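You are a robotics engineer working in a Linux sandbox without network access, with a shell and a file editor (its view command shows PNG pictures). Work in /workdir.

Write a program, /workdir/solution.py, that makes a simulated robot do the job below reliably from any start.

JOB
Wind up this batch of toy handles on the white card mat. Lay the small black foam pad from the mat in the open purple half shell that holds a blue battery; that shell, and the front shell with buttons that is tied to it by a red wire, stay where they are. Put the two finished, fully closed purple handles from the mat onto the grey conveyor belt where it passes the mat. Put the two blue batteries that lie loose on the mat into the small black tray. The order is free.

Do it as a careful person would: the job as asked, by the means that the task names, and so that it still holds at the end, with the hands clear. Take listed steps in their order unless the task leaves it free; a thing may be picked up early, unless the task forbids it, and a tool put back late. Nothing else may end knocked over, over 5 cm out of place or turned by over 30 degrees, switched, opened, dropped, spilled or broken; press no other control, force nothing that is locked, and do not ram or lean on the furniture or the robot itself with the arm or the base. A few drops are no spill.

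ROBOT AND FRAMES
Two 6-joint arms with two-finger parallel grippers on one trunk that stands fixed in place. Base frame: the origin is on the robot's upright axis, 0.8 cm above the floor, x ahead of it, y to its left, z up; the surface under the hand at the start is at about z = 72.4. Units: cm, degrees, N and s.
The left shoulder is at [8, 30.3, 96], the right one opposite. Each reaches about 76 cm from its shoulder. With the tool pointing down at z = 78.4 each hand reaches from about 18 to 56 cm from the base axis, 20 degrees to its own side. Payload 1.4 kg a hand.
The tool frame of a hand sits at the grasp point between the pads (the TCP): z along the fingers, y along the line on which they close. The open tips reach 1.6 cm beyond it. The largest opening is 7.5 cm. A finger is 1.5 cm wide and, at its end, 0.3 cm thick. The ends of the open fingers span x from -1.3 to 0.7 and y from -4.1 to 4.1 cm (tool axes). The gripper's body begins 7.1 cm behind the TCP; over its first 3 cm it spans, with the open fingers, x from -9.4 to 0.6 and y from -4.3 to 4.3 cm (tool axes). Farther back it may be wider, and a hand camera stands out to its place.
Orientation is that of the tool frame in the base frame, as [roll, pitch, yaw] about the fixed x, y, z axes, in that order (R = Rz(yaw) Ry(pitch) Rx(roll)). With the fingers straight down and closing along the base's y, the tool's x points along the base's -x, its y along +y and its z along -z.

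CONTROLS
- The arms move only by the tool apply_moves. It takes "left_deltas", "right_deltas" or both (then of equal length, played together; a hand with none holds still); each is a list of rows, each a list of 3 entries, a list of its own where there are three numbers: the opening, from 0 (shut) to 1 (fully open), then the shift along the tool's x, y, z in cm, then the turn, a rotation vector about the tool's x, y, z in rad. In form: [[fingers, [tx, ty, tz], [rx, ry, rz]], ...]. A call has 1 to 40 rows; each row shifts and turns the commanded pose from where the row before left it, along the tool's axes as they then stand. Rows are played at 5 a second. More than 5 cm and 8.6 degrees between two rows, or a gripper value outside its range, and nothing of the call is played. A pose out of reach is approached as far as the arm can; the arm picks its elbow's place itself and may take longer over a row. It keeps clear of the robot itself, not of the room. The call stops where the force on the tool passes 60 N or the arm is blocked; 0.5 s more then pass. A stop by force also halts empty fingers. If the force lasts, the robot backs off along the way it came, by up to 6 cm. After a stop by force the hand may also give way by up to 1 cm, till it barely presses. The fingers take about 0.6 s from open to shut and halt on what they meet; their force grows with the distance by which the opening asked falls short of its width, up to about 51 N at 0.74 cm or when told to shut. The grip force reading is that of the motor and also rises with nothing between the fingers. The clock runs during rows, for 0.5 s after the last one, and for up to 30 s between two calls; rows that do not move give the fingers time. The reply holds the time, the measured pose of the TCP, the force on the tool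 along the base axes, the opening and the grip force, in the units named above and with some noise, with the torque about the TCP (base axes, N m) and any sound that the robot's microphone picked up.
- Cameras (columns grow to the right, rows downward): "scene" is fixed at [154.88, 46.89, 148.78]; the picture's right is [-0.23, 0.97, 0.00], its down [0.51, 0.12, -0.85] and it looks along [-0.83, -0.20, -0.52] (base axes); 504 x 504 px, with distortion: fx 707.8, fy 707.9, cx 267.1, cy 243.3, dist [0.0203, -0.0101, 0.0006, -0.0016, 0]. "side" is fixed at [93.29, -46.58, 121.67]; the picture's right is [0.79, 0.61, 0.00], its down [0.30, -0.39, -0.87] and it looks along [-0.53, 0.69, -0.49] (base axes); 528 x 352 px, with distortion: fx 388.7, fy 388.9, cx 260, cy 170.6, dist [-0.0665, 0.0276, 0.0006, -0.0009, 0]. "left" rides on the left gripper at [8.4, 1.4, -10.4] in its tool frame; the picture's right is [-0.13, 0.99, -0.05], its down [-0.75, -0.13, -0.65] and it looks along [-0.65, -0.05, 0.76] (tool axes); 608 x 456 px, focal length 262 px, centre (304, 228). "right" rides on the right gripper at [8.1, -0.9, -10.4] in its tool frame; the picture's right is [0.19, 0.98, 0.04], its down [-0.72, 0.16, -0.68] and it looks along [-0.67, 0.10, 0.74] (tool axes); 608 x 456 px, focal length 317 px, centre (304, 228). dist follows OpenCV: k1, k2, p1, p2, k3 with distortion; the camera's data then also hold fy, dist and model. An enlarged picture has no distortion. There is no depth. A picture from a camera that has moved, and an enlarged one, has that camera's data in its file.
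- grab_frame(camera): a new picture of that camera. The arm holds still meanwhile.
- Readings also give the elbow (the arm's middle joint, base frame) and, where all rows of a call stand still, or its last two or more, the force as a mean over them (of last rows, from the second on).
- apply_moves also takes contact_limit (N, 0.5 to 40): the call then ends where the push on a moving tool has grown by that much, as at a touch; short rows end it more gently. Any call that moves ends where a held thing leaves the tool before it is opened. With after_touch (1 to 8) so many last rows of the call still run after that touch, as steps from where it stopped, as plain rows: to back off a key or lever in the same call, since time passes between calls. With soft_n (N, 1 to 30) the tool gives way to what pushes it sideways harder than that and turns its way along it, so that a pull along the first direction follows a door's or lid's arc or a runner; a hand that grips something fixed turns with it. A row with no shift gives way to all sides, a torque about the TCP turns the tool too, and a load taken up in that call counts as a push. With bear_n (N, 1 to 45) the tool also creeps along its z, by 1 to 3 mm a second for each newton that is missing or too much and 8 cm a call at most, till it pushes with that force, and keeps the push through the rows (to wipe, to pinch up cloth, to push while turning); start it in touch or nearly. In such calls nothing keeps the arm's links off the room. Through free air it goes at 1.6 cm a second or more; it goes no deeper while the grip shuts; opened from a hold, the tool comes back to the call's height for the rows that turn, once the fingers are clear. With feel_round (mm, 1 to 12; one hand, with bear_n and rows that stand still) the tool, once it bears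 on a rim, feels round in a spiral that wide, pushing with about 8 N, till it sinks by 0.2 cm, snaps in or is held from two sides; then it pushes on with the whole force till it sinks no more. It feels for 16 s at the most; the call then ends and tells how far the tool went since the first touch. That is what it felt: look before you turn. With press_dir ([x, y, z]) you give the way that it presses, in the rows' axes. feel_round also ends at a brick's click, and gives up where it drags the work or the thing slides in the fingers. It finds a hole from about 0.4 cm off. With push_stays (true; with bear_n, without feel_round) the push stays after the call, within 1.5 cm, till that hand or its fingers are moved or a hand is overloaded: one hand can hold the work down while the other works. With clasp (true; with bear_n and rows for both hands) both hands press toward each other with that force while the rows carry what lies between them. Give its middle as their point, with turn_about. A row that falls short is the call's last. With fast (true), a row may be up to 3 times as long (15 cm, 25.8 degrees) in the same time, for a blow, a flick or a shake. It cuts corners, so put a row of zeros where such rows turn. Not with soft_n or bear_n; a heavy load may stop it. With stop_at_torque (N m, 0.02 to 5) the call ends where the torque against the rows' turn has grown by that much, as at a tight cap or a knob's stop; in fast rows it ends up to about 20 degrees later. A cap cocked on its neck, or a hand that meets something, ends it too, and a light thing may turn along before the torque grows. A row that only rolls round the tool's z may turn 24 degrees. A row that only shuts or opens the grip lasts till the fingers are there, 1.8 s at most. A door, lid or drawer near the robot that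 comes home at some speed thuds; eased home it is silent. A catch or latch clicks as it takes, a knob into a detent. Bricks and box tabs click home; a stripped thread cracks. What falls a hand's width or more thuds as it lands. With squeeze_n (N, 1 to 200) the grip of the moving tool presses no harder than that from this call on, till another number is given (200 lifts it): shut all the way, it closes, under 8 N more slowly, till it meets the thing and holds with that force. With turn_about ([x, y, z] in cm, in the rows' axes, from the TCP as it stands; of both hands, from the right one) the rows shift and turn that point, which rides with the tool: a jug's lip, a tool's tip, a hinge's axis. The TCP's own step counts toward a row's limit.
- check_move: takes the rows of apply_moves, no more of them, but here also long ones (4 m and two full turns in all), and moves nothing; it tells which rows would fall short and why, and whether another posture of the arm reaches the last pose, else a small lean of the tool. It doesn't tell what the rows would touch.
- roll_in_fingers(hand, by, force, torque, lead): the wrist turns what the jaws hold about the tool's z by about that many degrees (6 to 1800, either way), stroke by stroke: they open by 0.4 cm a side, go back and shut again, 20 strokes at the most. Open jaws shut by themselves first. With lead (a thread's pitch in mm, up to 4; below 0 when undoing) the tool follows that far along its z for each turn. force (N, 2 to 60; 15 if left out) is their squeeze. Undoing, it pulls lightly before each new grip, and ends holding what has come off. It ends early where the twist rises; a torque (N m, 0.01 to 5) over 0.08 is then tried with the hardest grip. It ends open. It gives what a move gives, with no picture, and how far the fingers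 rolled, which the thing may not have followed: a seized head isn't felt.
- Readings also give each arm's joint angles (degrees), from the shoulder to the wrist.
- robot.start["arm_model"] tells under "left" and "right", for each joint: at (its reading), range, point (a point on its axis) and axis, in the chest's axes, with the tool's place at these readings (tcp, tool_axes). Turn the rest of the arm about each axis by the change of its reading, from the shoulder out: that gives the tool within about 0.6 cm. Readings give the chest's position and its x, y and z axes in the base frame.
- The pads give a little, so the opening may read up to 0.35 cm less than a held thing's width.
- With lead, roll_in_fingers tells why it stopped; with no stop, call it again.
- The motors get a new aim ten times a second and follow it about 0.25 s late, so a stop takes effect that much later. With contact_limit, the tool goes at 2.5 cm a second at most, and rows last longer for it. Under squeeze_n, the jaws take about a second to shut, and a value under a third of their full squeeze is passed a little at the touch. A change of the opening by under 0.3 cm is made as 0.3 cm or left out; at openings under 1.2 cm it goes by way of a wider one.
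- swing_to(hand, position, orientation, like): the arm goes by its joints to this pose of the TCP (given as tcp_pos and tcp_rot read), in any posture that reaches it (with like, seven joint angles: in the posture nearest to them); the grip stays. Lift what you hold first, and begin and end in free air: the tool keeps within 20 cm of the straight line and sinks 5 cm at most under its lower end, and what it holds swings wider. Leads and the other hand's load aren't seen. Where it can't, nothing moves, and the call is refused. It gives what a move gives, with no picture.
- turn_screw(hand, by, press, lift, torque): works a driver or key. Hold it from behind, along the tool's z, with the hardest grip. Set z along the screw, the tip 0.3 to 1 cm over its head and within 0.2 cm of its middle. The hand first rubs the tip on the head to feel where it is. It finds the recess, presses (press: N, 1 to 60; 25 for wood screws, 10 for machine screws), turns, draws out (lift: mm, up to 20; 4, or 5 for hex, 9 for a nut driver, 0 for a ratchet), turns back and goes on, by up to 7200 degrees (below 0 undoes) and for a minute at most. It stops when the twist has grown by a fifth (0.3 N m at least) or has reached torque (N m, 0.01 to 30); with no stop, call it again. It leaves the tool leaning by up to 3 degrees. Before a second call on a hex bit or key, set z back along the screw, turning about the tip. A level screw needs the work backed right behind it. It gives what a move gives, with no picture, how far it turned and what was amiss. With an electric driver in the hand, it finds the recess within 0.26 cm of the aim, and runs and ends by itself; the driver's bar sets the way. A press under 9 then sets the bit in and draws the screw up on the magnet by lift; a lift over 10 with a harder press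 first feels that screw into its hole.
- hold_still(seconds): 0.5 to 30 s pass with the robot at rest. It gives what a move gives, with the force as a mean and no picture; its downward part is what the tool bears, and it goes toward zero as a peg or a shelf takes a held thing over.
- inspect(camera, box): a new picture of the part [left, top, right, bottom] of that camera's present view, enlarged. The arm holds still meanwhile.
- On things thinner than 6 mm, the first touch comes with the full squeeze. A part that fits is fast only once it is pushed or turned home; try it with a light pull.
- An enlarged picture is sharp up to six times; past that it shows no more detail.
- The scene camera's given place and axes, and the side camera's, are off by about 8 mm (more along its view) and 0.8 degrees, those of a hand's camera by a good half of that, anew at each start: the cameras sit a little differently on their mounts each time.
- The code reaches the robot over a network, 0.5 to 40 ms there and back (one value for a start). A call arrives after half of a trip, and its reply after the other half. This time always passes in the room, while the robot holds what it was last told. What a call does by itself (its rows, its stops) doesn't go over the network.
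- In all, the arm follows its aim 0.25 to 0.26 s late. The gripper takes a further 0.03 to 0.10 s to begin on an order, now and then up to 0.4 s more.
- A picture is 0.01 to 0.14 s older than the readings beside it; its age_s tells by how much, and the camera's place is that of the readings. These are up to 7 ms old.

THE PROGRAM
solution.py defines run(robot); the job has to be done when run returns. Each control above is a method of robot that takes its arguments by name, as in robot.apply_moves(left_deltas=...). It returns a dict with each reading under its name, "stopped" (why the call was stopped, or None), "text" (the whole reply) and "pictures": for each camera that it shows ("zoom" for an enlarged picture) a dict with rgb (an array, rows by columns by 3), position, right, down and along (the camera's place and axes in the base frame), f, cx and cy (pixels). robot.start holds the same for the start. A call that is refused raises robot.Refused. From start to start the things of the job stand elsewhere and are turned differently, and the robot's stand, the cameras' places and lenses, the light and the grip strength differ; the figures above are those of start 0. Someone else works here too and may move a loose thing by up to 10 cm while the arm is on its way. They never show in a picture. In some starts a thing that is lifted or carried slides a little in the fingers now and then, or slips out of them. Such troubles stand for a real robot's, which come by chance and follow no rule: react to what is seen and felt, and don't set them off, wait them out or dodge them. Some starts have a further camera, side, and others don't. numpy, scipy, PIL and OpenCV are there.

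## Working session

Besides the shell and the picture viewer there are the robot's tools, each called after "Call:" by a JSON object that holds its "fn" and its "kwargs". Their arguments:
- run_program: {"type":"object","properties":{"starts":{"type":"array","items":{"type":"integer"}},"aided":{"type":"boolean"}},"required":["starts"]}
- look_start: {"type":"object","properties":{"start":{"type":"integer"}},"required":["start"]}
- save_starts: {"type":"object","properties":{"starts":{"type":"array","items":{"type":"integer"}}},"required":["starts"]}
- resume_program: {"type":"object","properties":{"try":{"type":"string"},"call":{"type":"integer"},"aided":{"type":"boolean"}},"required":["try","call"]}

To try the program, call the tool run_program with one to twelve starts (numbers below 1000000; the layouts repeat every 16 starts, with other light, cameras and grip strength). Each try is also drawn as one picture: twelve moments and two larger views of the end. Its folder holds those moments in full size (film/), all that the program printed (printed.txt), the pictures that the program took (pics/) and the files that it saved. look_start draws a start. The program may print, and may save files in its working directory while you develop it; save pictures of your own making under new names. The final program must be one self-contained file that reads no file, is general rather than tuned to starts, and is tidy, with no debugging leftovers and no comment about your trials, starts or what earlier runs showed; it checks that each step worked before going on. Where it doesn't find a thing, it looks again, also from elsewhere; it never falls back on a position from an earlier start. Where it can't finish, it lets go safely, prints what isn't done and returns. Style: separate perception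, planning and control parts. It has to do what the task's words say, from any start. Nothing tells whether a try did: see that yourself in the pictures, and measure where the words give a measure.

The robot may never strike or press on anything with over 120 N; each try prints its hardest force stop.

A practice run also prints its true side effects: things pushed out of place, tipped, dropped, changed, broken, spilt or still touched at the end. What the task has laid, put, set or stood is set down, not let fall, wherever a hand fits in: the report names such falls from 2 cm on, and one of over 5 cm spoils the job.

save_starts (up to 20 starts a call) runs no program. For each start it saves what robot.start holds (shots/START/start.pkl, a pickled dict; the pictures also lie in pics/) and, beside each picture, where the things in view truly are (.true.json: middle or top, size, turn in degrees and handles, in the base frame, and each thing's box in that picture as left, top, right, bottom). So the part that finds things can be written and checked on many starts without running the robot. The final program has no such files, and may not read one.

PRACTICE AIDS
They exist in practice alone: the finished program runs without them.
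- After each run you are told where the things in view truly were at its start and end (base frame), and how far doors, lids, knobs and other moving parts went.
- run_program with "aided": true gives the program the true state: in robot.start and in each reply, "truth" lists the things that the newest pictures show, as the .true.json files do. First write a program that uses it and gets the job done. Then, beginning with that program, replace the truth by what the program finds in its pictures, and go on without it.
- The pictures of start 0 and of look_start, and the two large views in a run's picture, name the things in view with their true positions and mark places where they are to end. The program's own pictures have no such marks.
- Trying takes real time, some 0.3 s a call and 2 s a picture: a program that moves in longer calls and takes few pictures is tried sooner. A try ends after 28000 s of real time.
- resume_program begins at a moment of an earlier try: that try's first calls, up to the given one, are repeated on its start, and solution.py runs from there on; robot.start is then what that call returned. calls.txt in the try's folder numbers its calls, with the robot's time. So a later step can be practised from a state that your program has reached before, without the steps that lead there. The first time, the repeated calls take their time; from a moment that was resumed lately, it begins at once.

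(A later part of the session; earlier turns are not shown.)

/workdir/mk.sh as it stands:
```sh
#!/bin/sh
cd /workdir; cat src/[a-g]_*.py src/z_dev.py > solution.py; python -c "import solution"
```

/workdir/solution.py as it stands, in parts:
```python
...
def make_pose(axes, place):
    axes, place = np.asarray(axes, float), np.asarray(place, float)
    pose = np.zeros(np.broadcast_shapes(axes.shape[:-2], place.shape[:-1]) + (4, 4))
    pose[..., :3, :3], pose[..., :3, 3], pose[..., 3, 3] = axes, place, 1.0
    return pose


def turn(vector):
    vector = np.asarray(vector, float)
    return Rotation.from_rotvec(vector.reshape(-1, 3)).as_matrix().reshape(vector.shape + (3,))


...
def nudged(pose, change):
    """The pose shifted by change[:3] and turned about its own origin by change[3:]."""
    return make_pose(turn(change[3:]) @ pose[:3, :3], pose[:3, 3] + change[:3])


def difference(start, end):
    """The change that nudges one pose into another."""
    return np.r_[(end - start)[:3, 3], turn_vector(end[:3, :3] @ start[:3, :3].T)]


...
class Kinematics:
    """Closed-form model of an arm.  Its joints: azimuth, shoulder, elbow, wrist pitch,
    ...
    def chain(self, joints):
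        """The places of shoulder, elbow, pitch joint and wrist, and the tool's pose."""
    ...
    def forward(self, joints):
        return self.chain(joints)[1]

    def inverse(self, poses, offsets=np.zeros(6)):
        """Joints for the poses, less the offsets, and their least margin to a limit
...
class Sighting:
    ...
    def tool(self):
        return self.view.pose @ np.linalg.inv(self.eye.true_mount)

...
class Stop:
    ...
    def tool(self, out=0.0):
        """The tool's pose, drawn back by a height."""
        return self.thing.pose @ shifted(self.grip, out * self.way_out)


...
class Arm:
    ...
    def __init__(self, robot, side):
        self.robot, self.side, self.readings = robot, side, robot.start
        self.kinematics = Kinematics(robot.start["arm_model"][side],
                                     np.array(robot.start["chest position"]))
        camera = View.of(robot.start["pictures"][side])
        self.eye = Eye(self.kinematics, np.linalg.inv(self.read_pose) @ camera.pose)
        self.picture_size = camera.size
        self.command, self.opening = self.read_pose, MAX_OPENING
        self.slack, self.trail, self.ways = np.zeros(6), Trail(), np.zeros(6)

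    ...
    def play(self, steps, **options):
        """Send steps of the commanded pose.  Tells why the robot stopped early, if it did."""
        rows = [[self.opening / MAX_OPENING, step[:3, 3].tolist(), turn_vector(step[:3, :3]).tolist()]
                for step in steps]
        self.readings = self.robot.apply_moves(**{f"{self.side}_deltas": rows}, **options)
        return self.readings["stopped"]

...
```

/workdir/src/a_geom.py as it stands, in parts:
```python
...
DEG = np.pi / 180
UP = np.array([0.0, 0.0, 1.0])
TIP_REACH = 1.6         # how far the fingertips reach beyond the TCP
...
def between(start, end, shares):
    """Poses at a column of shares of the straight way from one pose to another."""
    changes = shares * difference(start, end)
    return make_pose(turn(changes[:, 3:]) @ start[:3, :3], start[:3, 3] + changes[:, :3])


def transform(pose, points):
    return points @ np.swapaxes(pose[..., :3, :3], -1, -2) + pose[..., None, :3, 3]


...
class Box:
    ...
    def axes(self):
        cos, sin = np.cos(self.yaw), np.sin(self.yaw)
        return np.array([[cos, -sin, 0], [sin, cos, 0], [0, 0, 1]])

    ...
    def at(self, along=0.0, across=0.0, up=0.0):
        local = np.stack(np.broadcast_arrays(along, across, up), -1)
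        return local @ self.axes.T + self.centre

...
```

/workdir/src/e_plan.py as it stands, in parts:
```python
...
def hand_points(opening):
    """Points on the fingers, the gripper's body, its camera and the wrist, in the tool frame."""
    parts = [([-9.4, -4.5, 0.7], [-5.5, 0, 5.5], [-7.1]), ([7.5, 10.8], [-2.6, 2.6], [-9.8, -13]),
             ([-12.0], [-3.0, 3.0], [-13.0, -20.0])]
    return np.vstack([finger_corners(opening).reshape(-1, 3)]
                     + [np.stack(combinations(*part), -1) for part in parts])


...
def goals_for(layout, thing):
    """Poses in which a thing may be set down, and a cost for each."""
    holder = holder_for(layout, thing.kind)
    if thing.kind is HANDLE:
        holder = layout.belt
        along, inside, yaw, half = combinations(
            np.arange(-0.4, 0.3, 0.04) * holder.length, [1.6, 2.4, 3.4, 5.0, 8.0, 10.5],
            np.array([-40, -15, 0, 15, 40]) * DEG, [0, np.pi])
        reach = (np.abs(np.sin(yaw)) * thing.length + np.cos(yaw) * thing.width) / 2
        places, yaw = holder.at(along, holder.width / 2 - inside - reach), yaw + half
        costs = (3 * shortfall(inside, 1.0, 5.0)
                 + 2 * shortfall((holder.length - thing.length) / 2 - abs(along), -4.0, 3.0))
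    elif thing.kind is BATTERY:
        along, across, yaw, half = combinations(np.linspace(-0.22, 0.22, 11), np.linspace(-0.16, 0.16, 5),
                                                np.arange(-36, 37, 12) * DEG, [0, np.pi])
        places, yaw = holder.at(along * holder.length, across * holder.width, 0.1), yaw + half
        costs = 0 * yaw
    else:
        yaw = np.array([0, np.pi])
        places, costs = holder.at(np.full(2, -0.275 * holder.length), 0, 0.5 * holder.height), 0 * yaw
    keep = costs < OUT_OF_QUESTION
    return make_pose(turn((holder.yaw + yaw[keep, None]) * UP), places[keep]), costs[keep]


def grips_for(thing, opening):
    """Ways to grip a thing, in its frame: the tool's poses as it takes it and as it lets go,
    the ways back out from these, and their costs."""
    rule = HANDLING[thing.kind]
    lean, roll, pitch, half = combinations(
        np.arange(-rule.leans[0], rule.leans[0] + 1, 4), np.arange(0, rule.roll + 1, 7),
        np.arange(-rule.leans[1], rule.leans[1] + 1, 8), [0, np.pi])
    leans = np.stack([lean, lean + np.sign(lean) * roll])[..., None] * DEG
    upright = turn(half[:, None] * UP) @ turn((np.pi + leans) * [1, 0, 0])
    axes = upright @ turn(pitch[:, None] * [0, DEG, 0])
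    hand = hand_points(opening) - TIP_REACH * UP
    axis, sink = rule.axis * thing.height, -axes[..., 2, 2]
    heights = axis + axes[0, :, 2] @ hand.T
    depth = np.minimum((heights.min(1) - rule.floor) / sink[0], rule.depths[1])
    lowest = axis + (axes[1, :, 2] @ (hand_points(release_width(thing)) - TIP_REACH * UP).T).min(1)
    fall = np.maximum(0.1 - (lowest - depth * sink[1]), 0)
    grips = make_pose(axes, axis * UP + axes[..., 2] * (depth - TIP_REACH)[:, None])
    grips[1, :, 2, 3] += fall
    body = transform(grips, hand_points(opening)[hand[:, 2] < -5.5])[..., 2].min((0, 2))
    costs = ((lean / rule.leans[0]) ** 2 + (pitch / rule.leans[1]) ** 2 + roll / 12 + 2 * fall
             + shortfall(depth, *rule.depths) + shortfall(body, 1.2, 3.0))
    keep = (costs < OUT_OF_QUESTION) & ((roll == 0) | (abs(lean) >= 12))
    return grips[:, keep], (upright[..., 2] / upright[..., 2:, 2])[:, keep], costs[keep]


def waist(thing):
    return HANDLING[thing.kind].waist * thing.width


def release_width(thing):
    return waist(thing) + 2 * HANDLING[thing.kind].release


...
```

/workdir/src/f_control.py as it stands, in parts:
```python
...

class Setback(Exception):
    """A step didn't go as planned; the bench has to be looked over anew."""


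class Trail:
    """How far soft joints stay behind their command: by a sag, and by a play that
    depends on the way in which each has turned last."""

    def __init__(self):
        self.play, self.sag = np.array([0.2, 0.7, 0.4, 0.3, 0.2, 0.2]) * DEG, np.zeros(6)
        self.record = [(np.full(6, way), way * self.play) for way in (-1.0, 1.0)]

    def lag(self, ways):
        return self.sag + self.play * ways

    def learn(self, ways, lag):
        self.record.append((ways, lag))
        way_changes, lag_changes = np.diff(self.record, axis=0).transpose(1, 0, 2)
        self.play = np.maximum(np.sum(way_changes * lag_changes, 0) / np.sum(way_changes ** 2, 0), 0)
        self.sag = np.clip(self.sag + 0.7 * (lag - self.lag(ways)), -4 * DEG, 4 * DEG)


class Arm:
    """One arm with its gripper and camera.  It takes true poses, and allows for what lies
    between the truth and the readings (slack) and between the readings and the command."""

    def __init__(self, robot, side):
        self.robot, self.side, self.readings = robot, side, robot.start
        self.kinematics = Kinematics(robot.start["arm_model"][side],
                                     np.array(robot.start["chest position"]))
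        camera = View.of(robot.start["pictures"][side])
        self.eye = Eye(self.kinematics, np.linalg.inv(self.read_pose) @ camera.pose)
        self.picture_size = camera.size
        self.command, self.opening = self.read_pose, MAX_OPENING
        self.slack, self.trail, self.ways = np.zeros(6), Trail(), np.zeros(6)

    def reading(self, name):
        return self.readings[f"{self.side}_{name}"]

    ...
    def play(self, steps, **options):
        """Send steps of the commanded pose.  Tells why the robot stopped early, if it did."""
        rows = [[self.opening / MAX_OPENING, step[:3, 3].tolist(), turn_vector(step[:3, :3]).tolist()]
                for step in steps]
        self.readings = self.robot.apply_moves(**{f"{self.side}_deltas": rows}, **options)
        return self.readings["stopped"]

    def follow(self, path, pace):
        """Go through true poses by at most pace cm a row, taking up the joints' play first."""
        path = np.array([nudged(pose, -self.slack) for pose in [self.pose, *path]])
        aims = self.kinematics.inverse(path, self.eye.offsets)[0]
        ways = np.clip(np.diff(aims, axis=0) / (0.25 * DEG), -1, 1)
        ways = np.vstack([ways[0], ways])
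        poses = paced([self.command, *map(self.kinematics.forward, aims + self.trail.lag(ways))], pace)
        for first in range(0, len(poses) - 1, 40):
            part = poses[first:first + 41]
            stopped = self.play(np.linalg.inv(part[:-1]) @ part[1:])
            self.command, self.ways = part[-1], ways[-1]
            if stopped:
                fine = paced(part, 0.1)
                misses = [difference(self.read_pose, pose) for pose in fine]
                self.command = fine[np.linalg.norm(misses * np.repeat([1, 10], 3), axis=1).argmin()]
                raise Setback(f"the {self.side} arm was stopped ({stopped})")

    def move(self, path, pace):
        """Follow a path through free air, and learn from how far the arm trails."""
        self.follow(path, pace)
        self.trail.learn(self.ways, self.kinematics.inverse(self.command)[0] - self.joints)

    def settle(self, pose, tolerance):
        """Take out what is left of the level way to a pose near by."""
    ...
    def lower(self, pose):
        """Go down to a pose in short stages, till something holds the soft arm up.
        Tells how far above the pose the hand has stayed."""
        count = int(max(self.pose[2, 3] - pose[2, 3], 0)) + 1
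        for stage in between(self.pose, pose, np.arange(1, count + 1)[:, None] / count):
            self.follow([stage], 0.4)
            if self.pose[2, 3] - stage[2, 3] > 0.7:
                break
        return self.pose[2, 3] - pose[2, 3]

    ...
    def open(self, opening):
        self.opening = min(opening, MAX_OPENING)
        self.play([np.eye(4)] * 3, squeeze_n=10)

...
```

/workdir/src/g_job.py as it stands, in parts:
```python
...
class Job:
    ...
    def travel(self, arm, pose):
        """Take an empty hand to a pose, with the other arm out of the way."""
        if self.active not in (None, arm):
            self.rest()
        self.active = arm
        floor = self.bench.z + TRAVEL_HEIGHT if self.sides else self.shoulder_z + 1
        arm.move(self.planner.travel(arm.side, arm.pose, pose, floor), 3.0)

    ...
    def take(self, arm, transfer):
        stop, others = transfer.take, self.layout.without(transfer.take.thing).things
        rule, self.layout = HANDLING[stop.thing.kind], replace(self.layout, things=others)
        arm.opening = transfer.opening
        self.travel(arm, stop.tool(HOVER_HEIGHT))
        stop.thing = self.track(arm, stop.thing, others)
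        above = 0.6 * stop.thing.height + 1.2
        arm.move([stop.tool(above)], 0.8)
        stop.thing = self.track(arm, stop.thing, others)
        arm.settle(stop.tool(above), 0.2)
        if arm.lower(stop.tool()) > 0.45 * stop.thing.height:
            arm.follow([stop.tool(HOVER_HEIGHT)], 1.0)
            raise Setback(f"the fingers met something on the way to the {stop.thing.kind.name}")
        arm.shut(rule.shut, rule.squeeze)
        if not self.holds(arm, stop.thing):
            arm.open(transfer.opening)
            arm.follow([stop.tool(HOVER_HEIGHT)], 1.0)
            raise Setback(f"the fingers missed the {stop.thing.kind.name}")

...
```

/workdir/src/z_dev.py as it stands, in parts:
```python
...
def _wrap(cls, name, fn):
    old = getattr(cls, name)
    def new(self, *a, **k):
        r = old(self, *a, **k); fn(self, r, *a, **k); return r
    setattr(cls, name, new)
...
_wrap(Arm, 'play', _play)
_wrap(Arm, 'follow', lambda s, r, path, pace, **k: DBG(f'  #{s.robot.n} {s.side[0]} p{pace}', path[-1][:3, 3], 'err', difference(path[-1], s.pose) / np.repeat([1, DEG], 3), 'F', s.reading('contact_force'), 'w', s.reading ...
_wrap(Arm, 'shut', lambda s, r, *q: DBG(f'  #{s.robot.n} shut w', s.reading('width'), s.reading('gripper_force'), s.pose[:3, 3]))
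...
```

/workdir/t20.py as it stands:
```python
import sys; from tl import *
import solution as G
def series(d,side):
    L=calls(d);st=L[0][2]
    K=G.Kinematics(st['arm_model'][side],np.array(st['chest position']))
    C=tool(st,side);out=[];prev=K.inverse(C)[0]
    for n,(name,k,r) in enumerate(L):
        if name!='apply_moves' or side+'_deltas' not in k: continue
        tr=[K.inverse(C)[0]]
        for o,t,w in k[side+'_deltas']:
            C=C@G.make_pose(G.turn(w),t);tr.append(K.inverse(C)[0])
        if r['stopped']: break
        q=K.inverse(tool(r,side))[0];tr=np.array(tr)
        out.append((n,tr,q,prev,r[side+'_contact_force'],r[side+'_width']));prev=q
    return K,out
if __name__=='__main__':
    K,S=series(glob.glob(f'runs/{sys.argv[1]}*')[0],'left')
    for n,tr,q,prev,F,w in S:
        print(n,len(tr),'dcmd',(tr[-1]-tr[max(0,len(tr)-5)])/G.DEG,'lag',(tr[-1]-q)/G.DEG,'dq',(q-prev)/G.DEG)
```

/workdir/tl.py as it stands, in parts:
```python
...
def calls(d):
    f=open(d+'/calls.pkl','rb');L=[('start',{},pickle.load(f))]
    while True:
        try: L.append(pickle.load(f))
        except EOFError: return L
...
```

View /workdir/view/s.png

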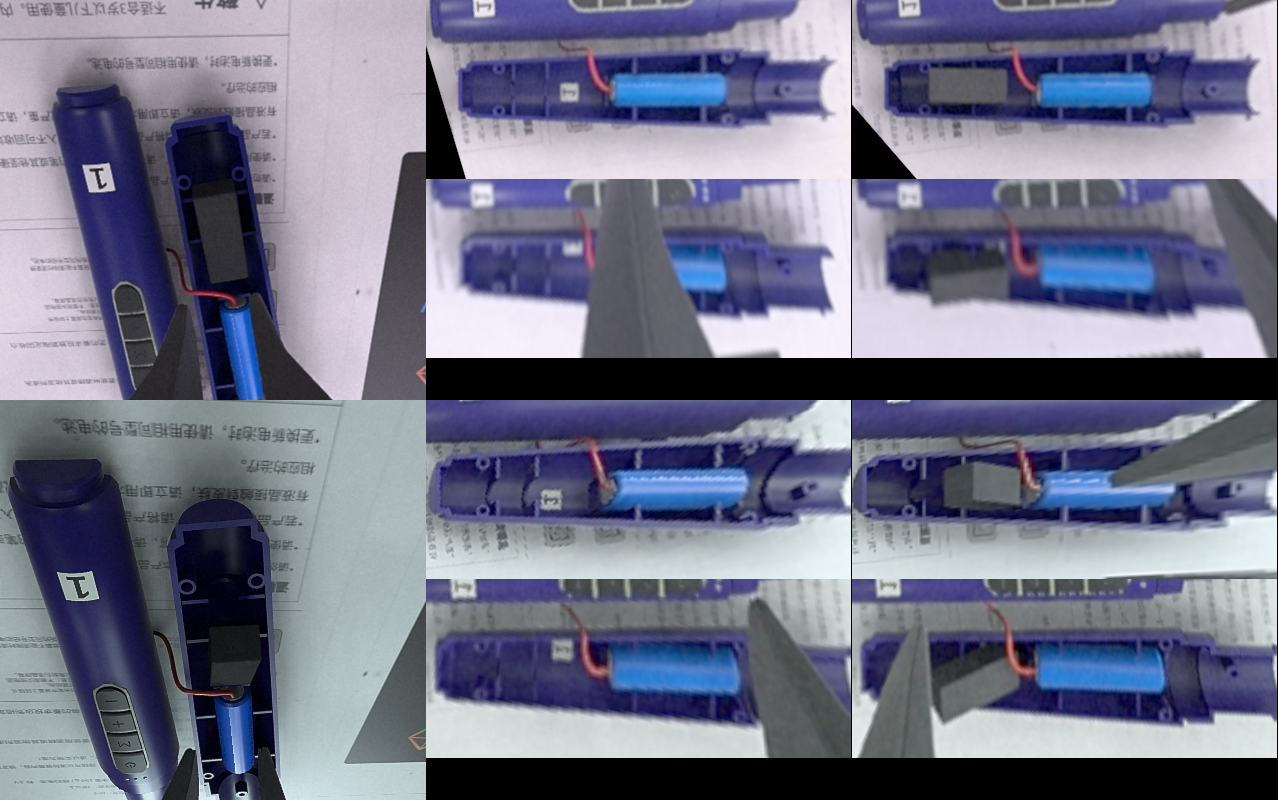

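```bash
cd /workdir && awk '/^PLAN handle/{c++} /^LAYOUT/{if(c)exit} c>=1' runs/012_start11/dbg.txt | sed 's/  */ /g' | cut -c1-130; cat > t21.py <<'EOF'
import sys;from tl import *
L=calls(glob.glob(f'runs/{sys.argv[1]}*')[0]);last=None
for n,(a,k,r) in enumerate(L):
    x=[(t['centre'],t.get('yaw'),t.get('tilt')) for t in r.get('truth') or [] if sys.argv[2] in t['name'] and 'button' not in t['name']]
    if x and x!=last: print(n,x,[t['centre'] for t in r['truth'] if sys.argv[2] in t['name'] and 'power' in t['name']]);last=x
EOF
python t21.py 012_start11 twelve;python t21.py 012_start11 fourteen
```

```text
PLAN handle right a-20>-48 b-16 open5.2 m7 @-15.6,7.0,0 c13.4 lift2.5 [ 63.54 -16.99 84.39] [ 74.1 -13.3 84.19]
 #69 r p3.0 [ 61.36 -16.65 92.12] err [ 0.09 -0.16 0.08 -0.03 0.21 -0.25] F [-5.3, -1.9, -0.6] w 5.23
 #70 sight 40 slack [-0.1 0.15 0.18 0.18 0.62 -0.02]
track handle 0.98 0.87 [-0.06 0.05 0. ] -1
 #71 r p0.8 [ 61.93 -16.73 90.66] err [-0.04 0.06 0.29 0.2 -0.22 0.27] F [-1.0, -0.1, 1.7] w 5.23
 #72 sight 28 slack [-0.06 0.07 0.25 0.2 0.61 0.02]
track handle 0.97 0.88 [-0.17 0.02 0. ] 0
 #73 r p0.4 [ 62.25 -16.81 90.05] err [-0.06 -0.11 0.06 -0.02 0.06 -0.08] F [0.3, 0.3, 1.0] w 5.23
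 #74 r p0.4 [ 62.58 -16.86 89.08] err [ 0.18 0.05 0.34 0.22 -0.53 -0.06] F [-3.4, -0.6, 0.3] w 5.23
 #75 r p0.4 [ 62.9 -16.92 88.1 ] err [-0.24 0.01 -0.31 0.05 0.25 0.09] F [-8.1, -2.3, -0.5] w 5.23
 #76 r p0.4 [ 63.22 -16.97 87.12] err [-0.08 0.04 0.11 -0.01 0.13 0.15] F [-7.3, -1.2, -0.7] w 5.23
 #77 shut w 3.59 31.9 [ 63.16 -16.96 87.1 ]
 #78 r p0.8 [ 63.1 -17.18 89.62] err [-0.26 -0.09 -0.5 -0.05 0.68 0.08] F [0.5, 0.5, -1.4] w 3.59
 #79 r p2.0 [ 73.26 -13.49 90.12] err [ 0.01 0.01 0.26 0.45 -0.15 -0.09] F [-3.7, -2.4, -0.3] w 3.59
 #80 sight 0 slack [-0. -0. 0. 0. 0. 0.]
 #81 r p0.8 [ 73.26 -13.49 89.42] err [-0.08 -0.02 -0.13 -0.15 0.48 -0.1 ] F [-1.2, -1.3, 0.4] w 3.59
 #82 sight 0 slack [-0. -0. 0. 0. -0. 0.]
 #83 r p0.4 [ 73.22 -13.51 88.36] err [-0.22 -0.05 -0.63 -0.21 0.62 -0.06] F [3.6, 0.9, -0.5] w 3.59
 #84 r p0.4 [ 73.26 -13.49 87.42] err [-0.16 -0.13 -0.44 -0.35 0.57 0.13] F [3.2, 1.3, 0.6] w 3.59
 #85 open 4.91 4.88
 #86 r p0.4 [ 67.76 -12.73 92.42] err [-0.12 0.14 -0.36 -0.31 -0.1 0.2 ] F [1.9, 0.9, -1.8] w 4.88
 #87 sight 0 slack [ 0. -0. 0. 0. -0. 0.]
track handle 0.74 0.76 [ 0.49 -0.23 0. ] -3
PLAN handle left a-24>-52 b-8 open5.2 m5 @13.4,5.3,0 c7.9 lift3.5 [35.67 -8.78 84.39] [76.49 15.6 84.19]
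 #88 r p3.0 [ 26.93 -44.66 106.05] err [ 0.37 -0.22 0.01 -1.06 -0.13 0.87] F [2.5, -0.3, 1.5] w 4.88
 #89 l p3.0 [32.96 -8.32 92.26] err [-0.02 0.06 0.05 -0.5 0.28 0.07] F [-0.3, 0.4, 2.1] w 5.19
 #90 sight 29 slack [ 0.06 -0.38 -0.09 0.69 -0.35 0.31]
track handle 1.0 0.99 [-0.19 0.02 0. ] 0
 #91 l p0.8 [33.65 -8.19 90.8 ] err [-0.08 0.12 0.04 0.46 -0.07 0.17] F [1.1, -5.4, 1.0] w 5.19
 #92 sight 25 slack [-0.12 -0.45 -0.13 0.69 -0.44 -0.07]
track handle 0.99 1.0 [0.21 0.03 0. ] 0
 #93 l p0.4 [33.66 -8.39 90.65] err [-0.16 0.17 -0.32 0.63 0.11 -0.23] F [-2.3, 3.6, 0.3] w 5.19
 #94 l p0.4 [33.66 -8.39 90.17] err [ 0.01 -0.03 0.18 -0.2 0.08 0.06] F [0.0, -0.5, 1.4] w 5.19
 #95 l p0.4 [34.06 -8.46 89.58] err [-0.1 -0.06 -0.22 0.15 -0.03 0.02] F [-1.0, -0.6, 0.7] w 5.19
 #96 l p0.4 [34.45 -8.5 88.81] err [-0.08 -0.08 -0.11 0.1 -0.12 0.05] F [-1.1, -0.6, 1.0] w 5.19
 #97 l p0.4 [34.84 -8.53 88.03] err [-0.03 0.02 -0.23 0.42 0.11 0.04] F [-1.0, 0.9, 0.9] w 5.19
 #98 l p0.4 [35.23 -8.57 87.26] err [-0.05 0.02 -0.09 0.14 -0.04 0.17] F [0.4, -0.3, 1.3] w 5.19
 #99 shut w 3.63 30.3 [35.2 -8.56 87.04]
 #100 l p0.8 [35.17 -8.55 90.76] err [-0.04 0.01 -0.33 0.54 0.39 -0.26] F [0.3, 0.6, -2.2] w 3.63
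 #101 l p2.0 [75.28 15.97 91.15] err [-0.43 0.09 -0.74 0.14 0.78 0.04] F [-7.5, 1.2, -0.4] w 3.59
 #102 sight 0 slack [ 0. -0. 0. -0. -0. -0.]
 #103 l p0.8 [75.52 15.92 89.45] err [ 0.02 0.04 0.01 0.2 0.28 -0. ] F [-6.8, 1.5, 0.0] w 3.59
 #104 sight 0 slack [ 0. -0. 0. -0. -0. -0.]
 #105 l p0.4 [75.54 15.94 88.79] err [ 0.19 -0.05 0.2 -0.29 -0.43 0.03] F [5.2, -0.9, -0.2] w 3.59
 #106 l p0.4 [75.53 15.93 88.12] err [ 0.24 0.01 0.87 -0.42 -1.01 0.07] F [-5.8, 0.6, -2.3] w 3.59
 #107 open 4.91 4.91
 #108 l p0.4 [69.19 16.79 92.45] err [ 0.52 -0.12 1.33 -0.33 -1.76 0.03] F [6.2, -0.8, 0.2] w 4.91
 #109 sight 12 slack [-0.35 0.54 -0.1 0.36 0.11 0.41]
track handle 0.0 0.03 [ 5.69 -12.2 0. ] 3
 #110 l p3.0 [42.9 16.6 99.39] err [ 0.38 -0.18 0.52 -0.41 -1.11 -0.07] F [-3.0, 1.2, -1.6] w 4.91
 #111 sight 159 slack [-0.06 0.02 -0.03 -0.11 -0.11 0.03]
 #112 l p3.0 [43.68 15.26 99.39] err [ 0.31 -0.07 -0.04 -0.26 -0.21 0.78] F [4.8, -1.9, 1.7] w 4.91
 #113 sight 130 slack [-0.12 -0.15 -0.04 0.31 -0.4 0.23]
 #114 l p3.0 [40.86 5.88 99.39] err [-0.18 0.27 0.13 0.33 0.13 -0.64] F [-3.6, 2.5, -2.3] w 4.91
 #115 sight 141 slack [ 0.03 -0.08 -0.13 0.02 -0.14 0.03]
 #116 l p3.0 [ 26.93 44.66 106.06] err [ 0.22 -0.03 0.11 0.55 -0.09 0.13] F [1.6, 1.2, 0.9] w 4.91
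 #117 r p3.0 [ 42.32 -10.3 99.39] err [-0.14 -0.3 0.43 0.62 -0.16 -0.57] F [-3.4, -2.5, -1.6] w 4.88
 #118 sight 86 slack [ 0.17 -0.23 0.07 -0.19 0.14 -0.16]
 #119 r p3.0 [ 42.29 -13.78 99.39] err [ 0.04 0.17 -0.19 -0.2 -0.12 0.64] F [1.0, 1.0, 1.5] w 4.88
 #120 sight 105 slack [ 0.16 0.04 0.13 -0.39 -0.05 0.09]
 #121 r p3.0 [ 43.27 -20.12 99.39] err [ 0.09 0.03 -0.44 -0.36 0.47 0.04] F [2.9, 0.9, 0.3] w 4.88
 #122 sight 31 slack [ 0.09 0.1 0.06 -0.17 0.27 0.08]
 #123 r p3.0 [ 26.93 -44.66 106.05] err [ 0.03 -0.14 0.07 0.04 -0.07 -0.43] F [1.8, -0.4, 2.1] w 4.88
0 [([35.5, -8.5, 85.9], 174.0, 2)] []
100 [([35.5, -8.4, 89.2], 175.0, 2)] [[35.3, -10.7, 91.3]]
101 [([75.6, 17.9, 89.0], 172.0, 26)] [[74.3, 15.6, 90.8]]
103 [([76.3, 17.7, 87.8], 172.0, 26)] [[75.0, 15.5, 89.6]]
105 [([76.4, 17.6, 87.3], 172.0, 27)] [[75.2, 15.3, 89.1]]
106 [([76.4, 17.6, 87.4], 172.0, 28)] [[75.1, 15.3, 89.2]]
107 [([85.0, 17.1, 85.7], -4.0, 109)] [[83.2, 14.6, 85.1]]
108 [([84.2, 17.0, 85.7], 0.0, 135)] [[82.8, 14.5, 84.3]]
0 [([63.6, -16.5, 85.9], 163.0, 2)] []
77 [([63.4, -16.5, 85.9], 163.0, 3)] [[62.7, -18.7, 88.1]]
78 [([62.9, -16.8, 87.8], 164.0, 3)] [[62.4, -19.1, 89.9]]
79 [([73.9, -13.3, 89.0], 173.0, 28)] [[72.7, -15.4, 90.9]]
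81 [([73.7, -13.3, 88.1], 174.0, 26)] [[72.5, -15.4, 90.1]]
83 [([73.6, -13.2, 86.6], 174.0, 26)] [[72.5, -15.4, 88.6]]
84 [([73.8, -13.2, 86.0], 174.0, 26)] [[72.6, -15.4, 87.9]]
85 [([74.1, -13.2, 85.7], 174.0, 16)] [[73.3, -15.5, 87.7]]
```

```bash
cd /workdir && cat > t23.py <<'EOF'
from t20 import *
d=glob.glob(f'runs/{sys.argv[1]}*')[0];side=sys.argv[2];a,b=int(sys.argv[3]),int(sys.argv[4])
K,S=series(d,side);L=calls(d);print(K.limits.T/G.DEG,K.crook/G.DEG)
for n,tr,q,prev,F,w in S:
    if a<=n<=b: print(n,'q',q/G.DEG,'lag',(tr[-1]-q)/G.DEG,'dq',(q-prev)[1:4]/G.DEG)
for n in sys.argv[5:]: print(L[int(n)][2]['text'][:900])
EOF
python t23.py 012_start11 left 98 116 106
```

```text
[[-173.  -88.    2.  -88.  -88. -118.]
 [ 148.  118.  175.   88.   88.  118.]] -13.76499722605329
98 q [-58.66  39.3   80.24  42.15  13.06  42.17] lag [ 0.3   0.76  0.36 -0.49 -0.44  0.64] dq [ 0.67  0.45 -1.47]
99 q [-58.58  39.39  80.33  42.    12.76  42.61] lag [ 0.22  0.67  0.26 -0.33 -0.14  0.2 ] dq [ 0.09  0.09 -0.16]
100 q [-58.64  37.98  74.67  49.59  12.87  42.18] lag [-0.07 -1.52  0.04 -0.47  0.51 -0.27] dq [-1.41 -5.66  7.59]
101 q [-11.98  67.99  36.73  26.88  -4.43  88.05] lag [ 0.22  1.85 -3.63  1.15 -0.16  0.34] dq [ 30.01 -37.94 -22.71]
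103 q [-12.53  70.9   34.12  25.89  -3.48  88.52] lag [-0.26  0.98 -1.26 -0.62  0.43  0.22] dq [ 2.91 -2.62 -0.99]
105 q [-12.52  71.24  34.93  24.13  -3.61  88.34] lag [-0.05 -0.43 -0.25 -0.33  0.21  0.09] dq [ 0.35  0.81 -1.76]
106 q [-12.47  70.51  36.89  22.2   -3.63  88.33] lag [-0.13 -0.63 -0.77 -0.02  0.34  0.22] dq [-0.73  1.96 -1.93]
107 q [-12.54  70.35  36.64  21.43  -3.71  88.48] lag [-0.07 -0.46 -0.52  0.75  0.43  0.07] dq [-0.16 -0.25 -0.78]
108 q [-13.37  47.7   69.65  11.42  -2.79  88.01] lag [-0.24 -0.8   0.12 -0.05  0.33 -0.36] dq [-22.64  33.02 -10.01]
110 q [-19.83  32.66  57.39  82.74  -0.71  11.87] lag [ 0.03 -0.07  0.   -0.11  0.1  -0.03] dq [-15.05 -12.26  71.32]
112 q [-25.14  31.12  62.03  82.7    0.07  61.8 ] lag [-0.16 -0.67  0.47 -0.03  0.17  0.6 ] dq [-1.54  4.64 -0.05]
114 q [-32.49  36.22  52.8   82.14  -1.16   4.26] lag [-0.18 -0.01 -0.25 -0.36  0.11 -0.33] dq [ 5.1  -9.23 -0.55]
116 q [36.3  -3.21 87.39 83.51 -0.03  1.95] lag [ 0.44 -0.22  0.17 -0.1  -0.45  0.49] dq [-39.42  34.59   1.37]
clock: 185.2
left_tcp_pos: [75.74, 17.99, 87.63]
left_tcp_rot: [129.6, 3.6, 75.8]
left_contact_force: [-5.8, 0.6, -2.3]
left_ft_torque: [-0.02, -0.07, 0.04]
left_width: 3.59
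left_gripper_force: 30.2
left_joint angles: [12.5, 70.6, 0.0, 36.7, 22.3, 86.4, -88.3]
left_elbow: [32.31, 24.2, 104.81]
right_tcp_pos: [28.06, -44.39, 106.11]
right_tcp_rot: [178.5, 18.3, 144.6]
right_contact_force: [3.5, -0.9, 2.9]
right_ft_torque: [-0.06, -0.02, 0.01]
right_width: 4.88
right_gripper_force: 0.0
right_joint angles: [-34.0, -6.4, 0.0, 91.5, 76.5, 89.0, 1.4]
right_elbow: [5.18, -29.5, 122.19]
left joints allow a turn about the tool's z of: [20.0, -10.0]
chest position: [-0.0, 0.0, 95.99]
chest axes: [[1.0, 0.0, 0.0], [0.0, 1.0, 0.0], [0.0, 0.0, 1.0]]
```

```bash
cd /workdir && export OMP_NUM_THREADS=1 OPENBLAS_NUM_THREADS=1 && cat > t24.py <<'EOF'
import sys; from tl import *
import solution as G
from scipy.optimize import least_squares
D=G.DEG
def data(d,side):
    L=calls(d);st=L[0][2]
    K=G.Kinematics(st['arm_model'][side],np.array(st['chest position']));C=tool(st,side);out=[];prev=K.inverse(C)[0];C0=C
    for n,(name,k,r) in enumerate(L):
        if name!='apply_moves' or side+'_deltas' not in k: continue
        tr=[]
        for o,t,w in k[side+'_deltas']: C=C@G.make_pose(G.turn(w),t);tr.append(C)
        P=tool(r,side);q=K.inverse(P)[0];out.append((n,np.array(tr),q,prev,P,3<r[side+'_width']<3.9 and r[side+'_gripper_force']>10));prev=q
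    return K,C0,out
for d in sys.argv[1:]:
  for side in('left','right'):
    K,C0,S=data(glob.glob(f'runs/{d}*')[0],side)
    def res(x,full=False):
        E=G.nudged(C0,x[:6]*np.repeat([1,D],3))@np.linalg.inv(C0);R=[];X=[]
        for n,tr,q,prev,P,load in S:
            pts=K.chain(q)[0];arm=np.linalg.norm((pts[3]-pts[:3])[:,:2],axis=1)/40
            sag=np.r_[0,(x[12:15]+x[15:18]*load)*arm,0,0]*D;p=prev
            for c in K.inverse(E@tr)[0]: p=np.clip(p,c-sag-x[6:12]*D,c-sag+x[6:12]*D)
            R.append((p-q)/D);X.append(G.difference(P,K.forward(p))[:3])
        return (np.array(R),np.array(X)) if full else np.r_[np.ravel(R),.1*x]
    x=least_squares(res,np.r_[np.zeros(6),.2,.7,.4,.3,.2,.2,np.zeros(6)],loss='soft_l1',f_scale=.3,max_nfev=12).x;R,X=res(x,1)
    print(d,side,len(S),'E',x[:6],'play',x[6:12],'grav',x[12:15],'load',x[15:],'\n   rms',R.std(0),X.std(0),'worst',[(S[i][0],X[i].round(2).tolist()) for i in np.argsort(-abs(X).max(1))[:4]])
EOF
python t24.py 012_start11 012_start0
```

```text
012_start11 left 54 E [-0.02 -0.04 -0.02  0.09  0.23  0.05] play [0.2  0.75 0.46 0.19 0.25 0.24] grav [ 0.23 -0.6   1.73] load [ 0.19 -1.06  0.53] 
   rms [0.12 0.36 0.58 0.37 0.22 0.18] [0.1  0.1  0.19] worst [(101, [0.29, -0.02, 0.43]), (107, [-0.2, 0.2, -0.42]), (105, [0.05, 0.01, 0.4]), (106, [0.08, -0.02, 0.38])]
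012_start11 right 64 E [ 0.11  0.04  0.08  0.01 -0.21  0.17] play [0.18 0.62 0.3  0.14 0.35 0.25] grav [-0.23  0.2  -5.19] load [ 0.27 -0.74  0.18] 
   rms [0.12 0.25 0.45 0.3  0.15 0.14] [0.08 0.07 0.17] worst [(74, [-0.16, 0.01, -0.44]), (71, [-0.1, 0.02, -0.42]), (50, [-0.11, 0.05, 0.35]), (39, [0.06, 0.01, 0.33])]
012_start0 left 94 E [-0.01  0.12 -0.02  0.28  0.09 -0.22] play [0.21 0.7  0.39 0.31 0.29 0.33] grav [ 0.09 -0.09  1.64] load [-0.22 -0.11 -2.2 ] 
   rms [0.1  0.26 0.36 0.33 0.14 0.15] [0.1  0.1  0.15] worst [(109, [0.17, 0.09, 0.45]), (88, [0.23, -0.03, 0.44]), (162, [-0.01, -0.11, -0.36]), (96, [0.21, -0.24, 0.32])]
012_start0 right 19 E [-0.03 -0.06 -0.02 -0.05 -0.02  0.08] play [0.13 0.56 0.3  0.22 0.13 0.28] grav [ 0.14  0.12 -0.77] load [0. 0. 0.] 
   rms [0.15 0.39 0.71 0.42 0.13 0.19] [0.09 0.11 0.23] worst [(188, [-0.15, -0.13, -0.57]), (186, [0.04, 0.03, 0.43]), (190, [-0.03, 0.05, 0.4]), (163, [-0.07, -0.16, -0.34])]
```

```bash
cd /workdir && python - <<'EOF'
p='src/f_control.py';s=open(p).read()
a=s.index('class Trail:');b=s.index('class Arm:')
s=s[:a]+'''class Trail:
    """How far a soft arm stays behind its command: by the tool's sag, and by each
    joint's play against the way in which it has turned last."""

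    USUAL_PLAY = np.array([0.2, 0.65, 0.35, 0.2, 0.25, 0.25]) * DEG
    MOST_SAG = np.repeat([2.0, 4 * DEG], 3)

    def __init__(self, kinematics):
        self.kinematics, self.play, self.sag = kinematics, self.USUAL_PLAY, np.zeros(6)
        self.record = [np.zeros((7, 6))]

    def command(self, joints, ways):
        return nudged(self.kinematics.forward(joints + self.play * ways), self.sag)

    def learn(self, joints, ways, command):
        pose = self.kinematics.forward(joints)
        effects = np.array([difference(pose, self.kinematics.forward(joints + step)) / DEG
                            for step in np.diag(ways) * DEG])
        lag = difference(pose, command)
        self.record.append(np.vstack([effects, lag]) * LEVER)
        changes = np.hstack(np.diff(self.record, axis=0)).T
        trust = 1 / self.USUAL_PLAY
        self.play = np.linalg.lstsq(np.vstack([changes[:, :6], np.diag(trust)]),
                                    np.r_[changes[:, 6], np.ones(6)], rcond=None)[0]
        self.sag = np.clip((self.sag + lag - self.play @ effects) / 2, -self.MOST_SAG, self.MOST_SAG)


'''+s[b:]
s=s.replace("Trail(), np.zeros(6)","Trail(self.kinematics), np.zeros(6)")
s=s.replace("*map(self.kinematics.forward, aims + self.trail.lag(ways))]","*map(self.trail.command, aims, ways)]")
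s=s.replace("self.trail.learn(self.ways, self.kinematics.inverse(self.command)[0] - self.joints)","self.trail.learn(self.joints, self.ways, self.command)")
s=s.replace("misses * np.repeat([1, 10], 3)","misses * LEVER")
s=s.replace("class Setback","LEVER = np.repeat([1.0, 15.0], 3)     # weighs a pose's turn against its shift\n\n\nclass Setback")
s=s.replace("""        for stage in between(self.pose, pose, np.arange(1, count + 1)[:, None] / count):
            self.follow([stage], 0.4)
            if self.pose[2, 3] - stage[2, 3] > 0.7:
                break
""","""        for stage in [*between(self.pose, pose, np.arange(1, count + 1)[:, None] / count), pose]:
            if 0.25 < self.pose[2, 3] - stage[2, 3] < 2.0:
                self.move([stage], 0.4)
""")
# one method for all moves
s=s.replace("    def follow(self, path, pace):","    def move(self, path, pace):")
s=s.replace('''
    def move(self, path, pace):
        """Follow a path through free air, and learn from how far the arm trails."""
        self.follow(path, pace)
        self.trail.learn(self.joints, self.ways, self.command)
''','''        self.trail.learn(self.joints, ways[-1], self.command)
''')
s=s.replace("self.command, self.ways = part[-1], ways[-1]","self.command = part[-1]")
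s=s.replace("self.slack, self.trail, self.ways = np.zeros(6), Trail(self.kinematics), np.zeros(6)","self.slack, self.trail = np.zeros(6), Trail(self.kinematics)")
open(p,'w').write(s)
p='src/g_job.py';s=open(p).read()
s=s.replace("arm.follow(","arm.move(")
open(p,'w').write(s)
p='src/z_dev.py';s=open(p).read()
s=s.replace("_wrap(Arm, 'follow'","_wrap(Arm, 'move'").replace("/ np.repeat([1, DEG], 3), 'F', s.reading('contact_force'), 'w', s.reading('width'))","[:3], 'Fz', s.reading('contact_force')[2], 'w', s.reading('width'), 'pl', round(s.trail.play[1] / DEG, 2), 'sag', round(s.trail.sag[2], 2))").replace("s.pose) [:3]","s.pose)[:3]")
open(p,'w').write(s)
p='src/e_plan.py';s=open(p).read()
s=s.replace("""    lowest = axis + (axes[1, :, 2] @ (hand_points(release_width(thing)) - TIP_REACH * UP).T).min(1)
    fall = np.maximum(0.1 - (lowest - depth * sink[1]), 0)
    grips = make_pose(axes, axis * UP + axes[..., 2] * (depth - TIP_REACH)[:, None])
    grips[1, :, 2, 3] += fall
""","""    grips = make_pose(axes, axis * UP + axes[..., 2] * (depth - TIP_REACH)[:, None])
    fall = np.maximum(-transform(grips[1], hand_points(waist(thing)))[..., 2].min(1), 0)
""").replace("roll / 12 + 2 * fall","roll / 12 + 4 * fall")
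s=s.replace("holder.at(along, holder.width / 2 - inside - reach), yaw","holder.at(along, holder.width / 2 - inside - reach, -0.25), yaw").replace("-0.275 *","-0.285 *")
open(p,'w').write(s)
EOF
./mk.sh; grep -n "'move'" src/z_dev.py | cut -c1-120
```

```text
40:_wrap(Arm, 'move', lambda s, r, path, pace, **k: DBG(f'  #{s.robot.n} {s.side[0]} p{pace}', path[-1][:3, 3], 'err', d
```

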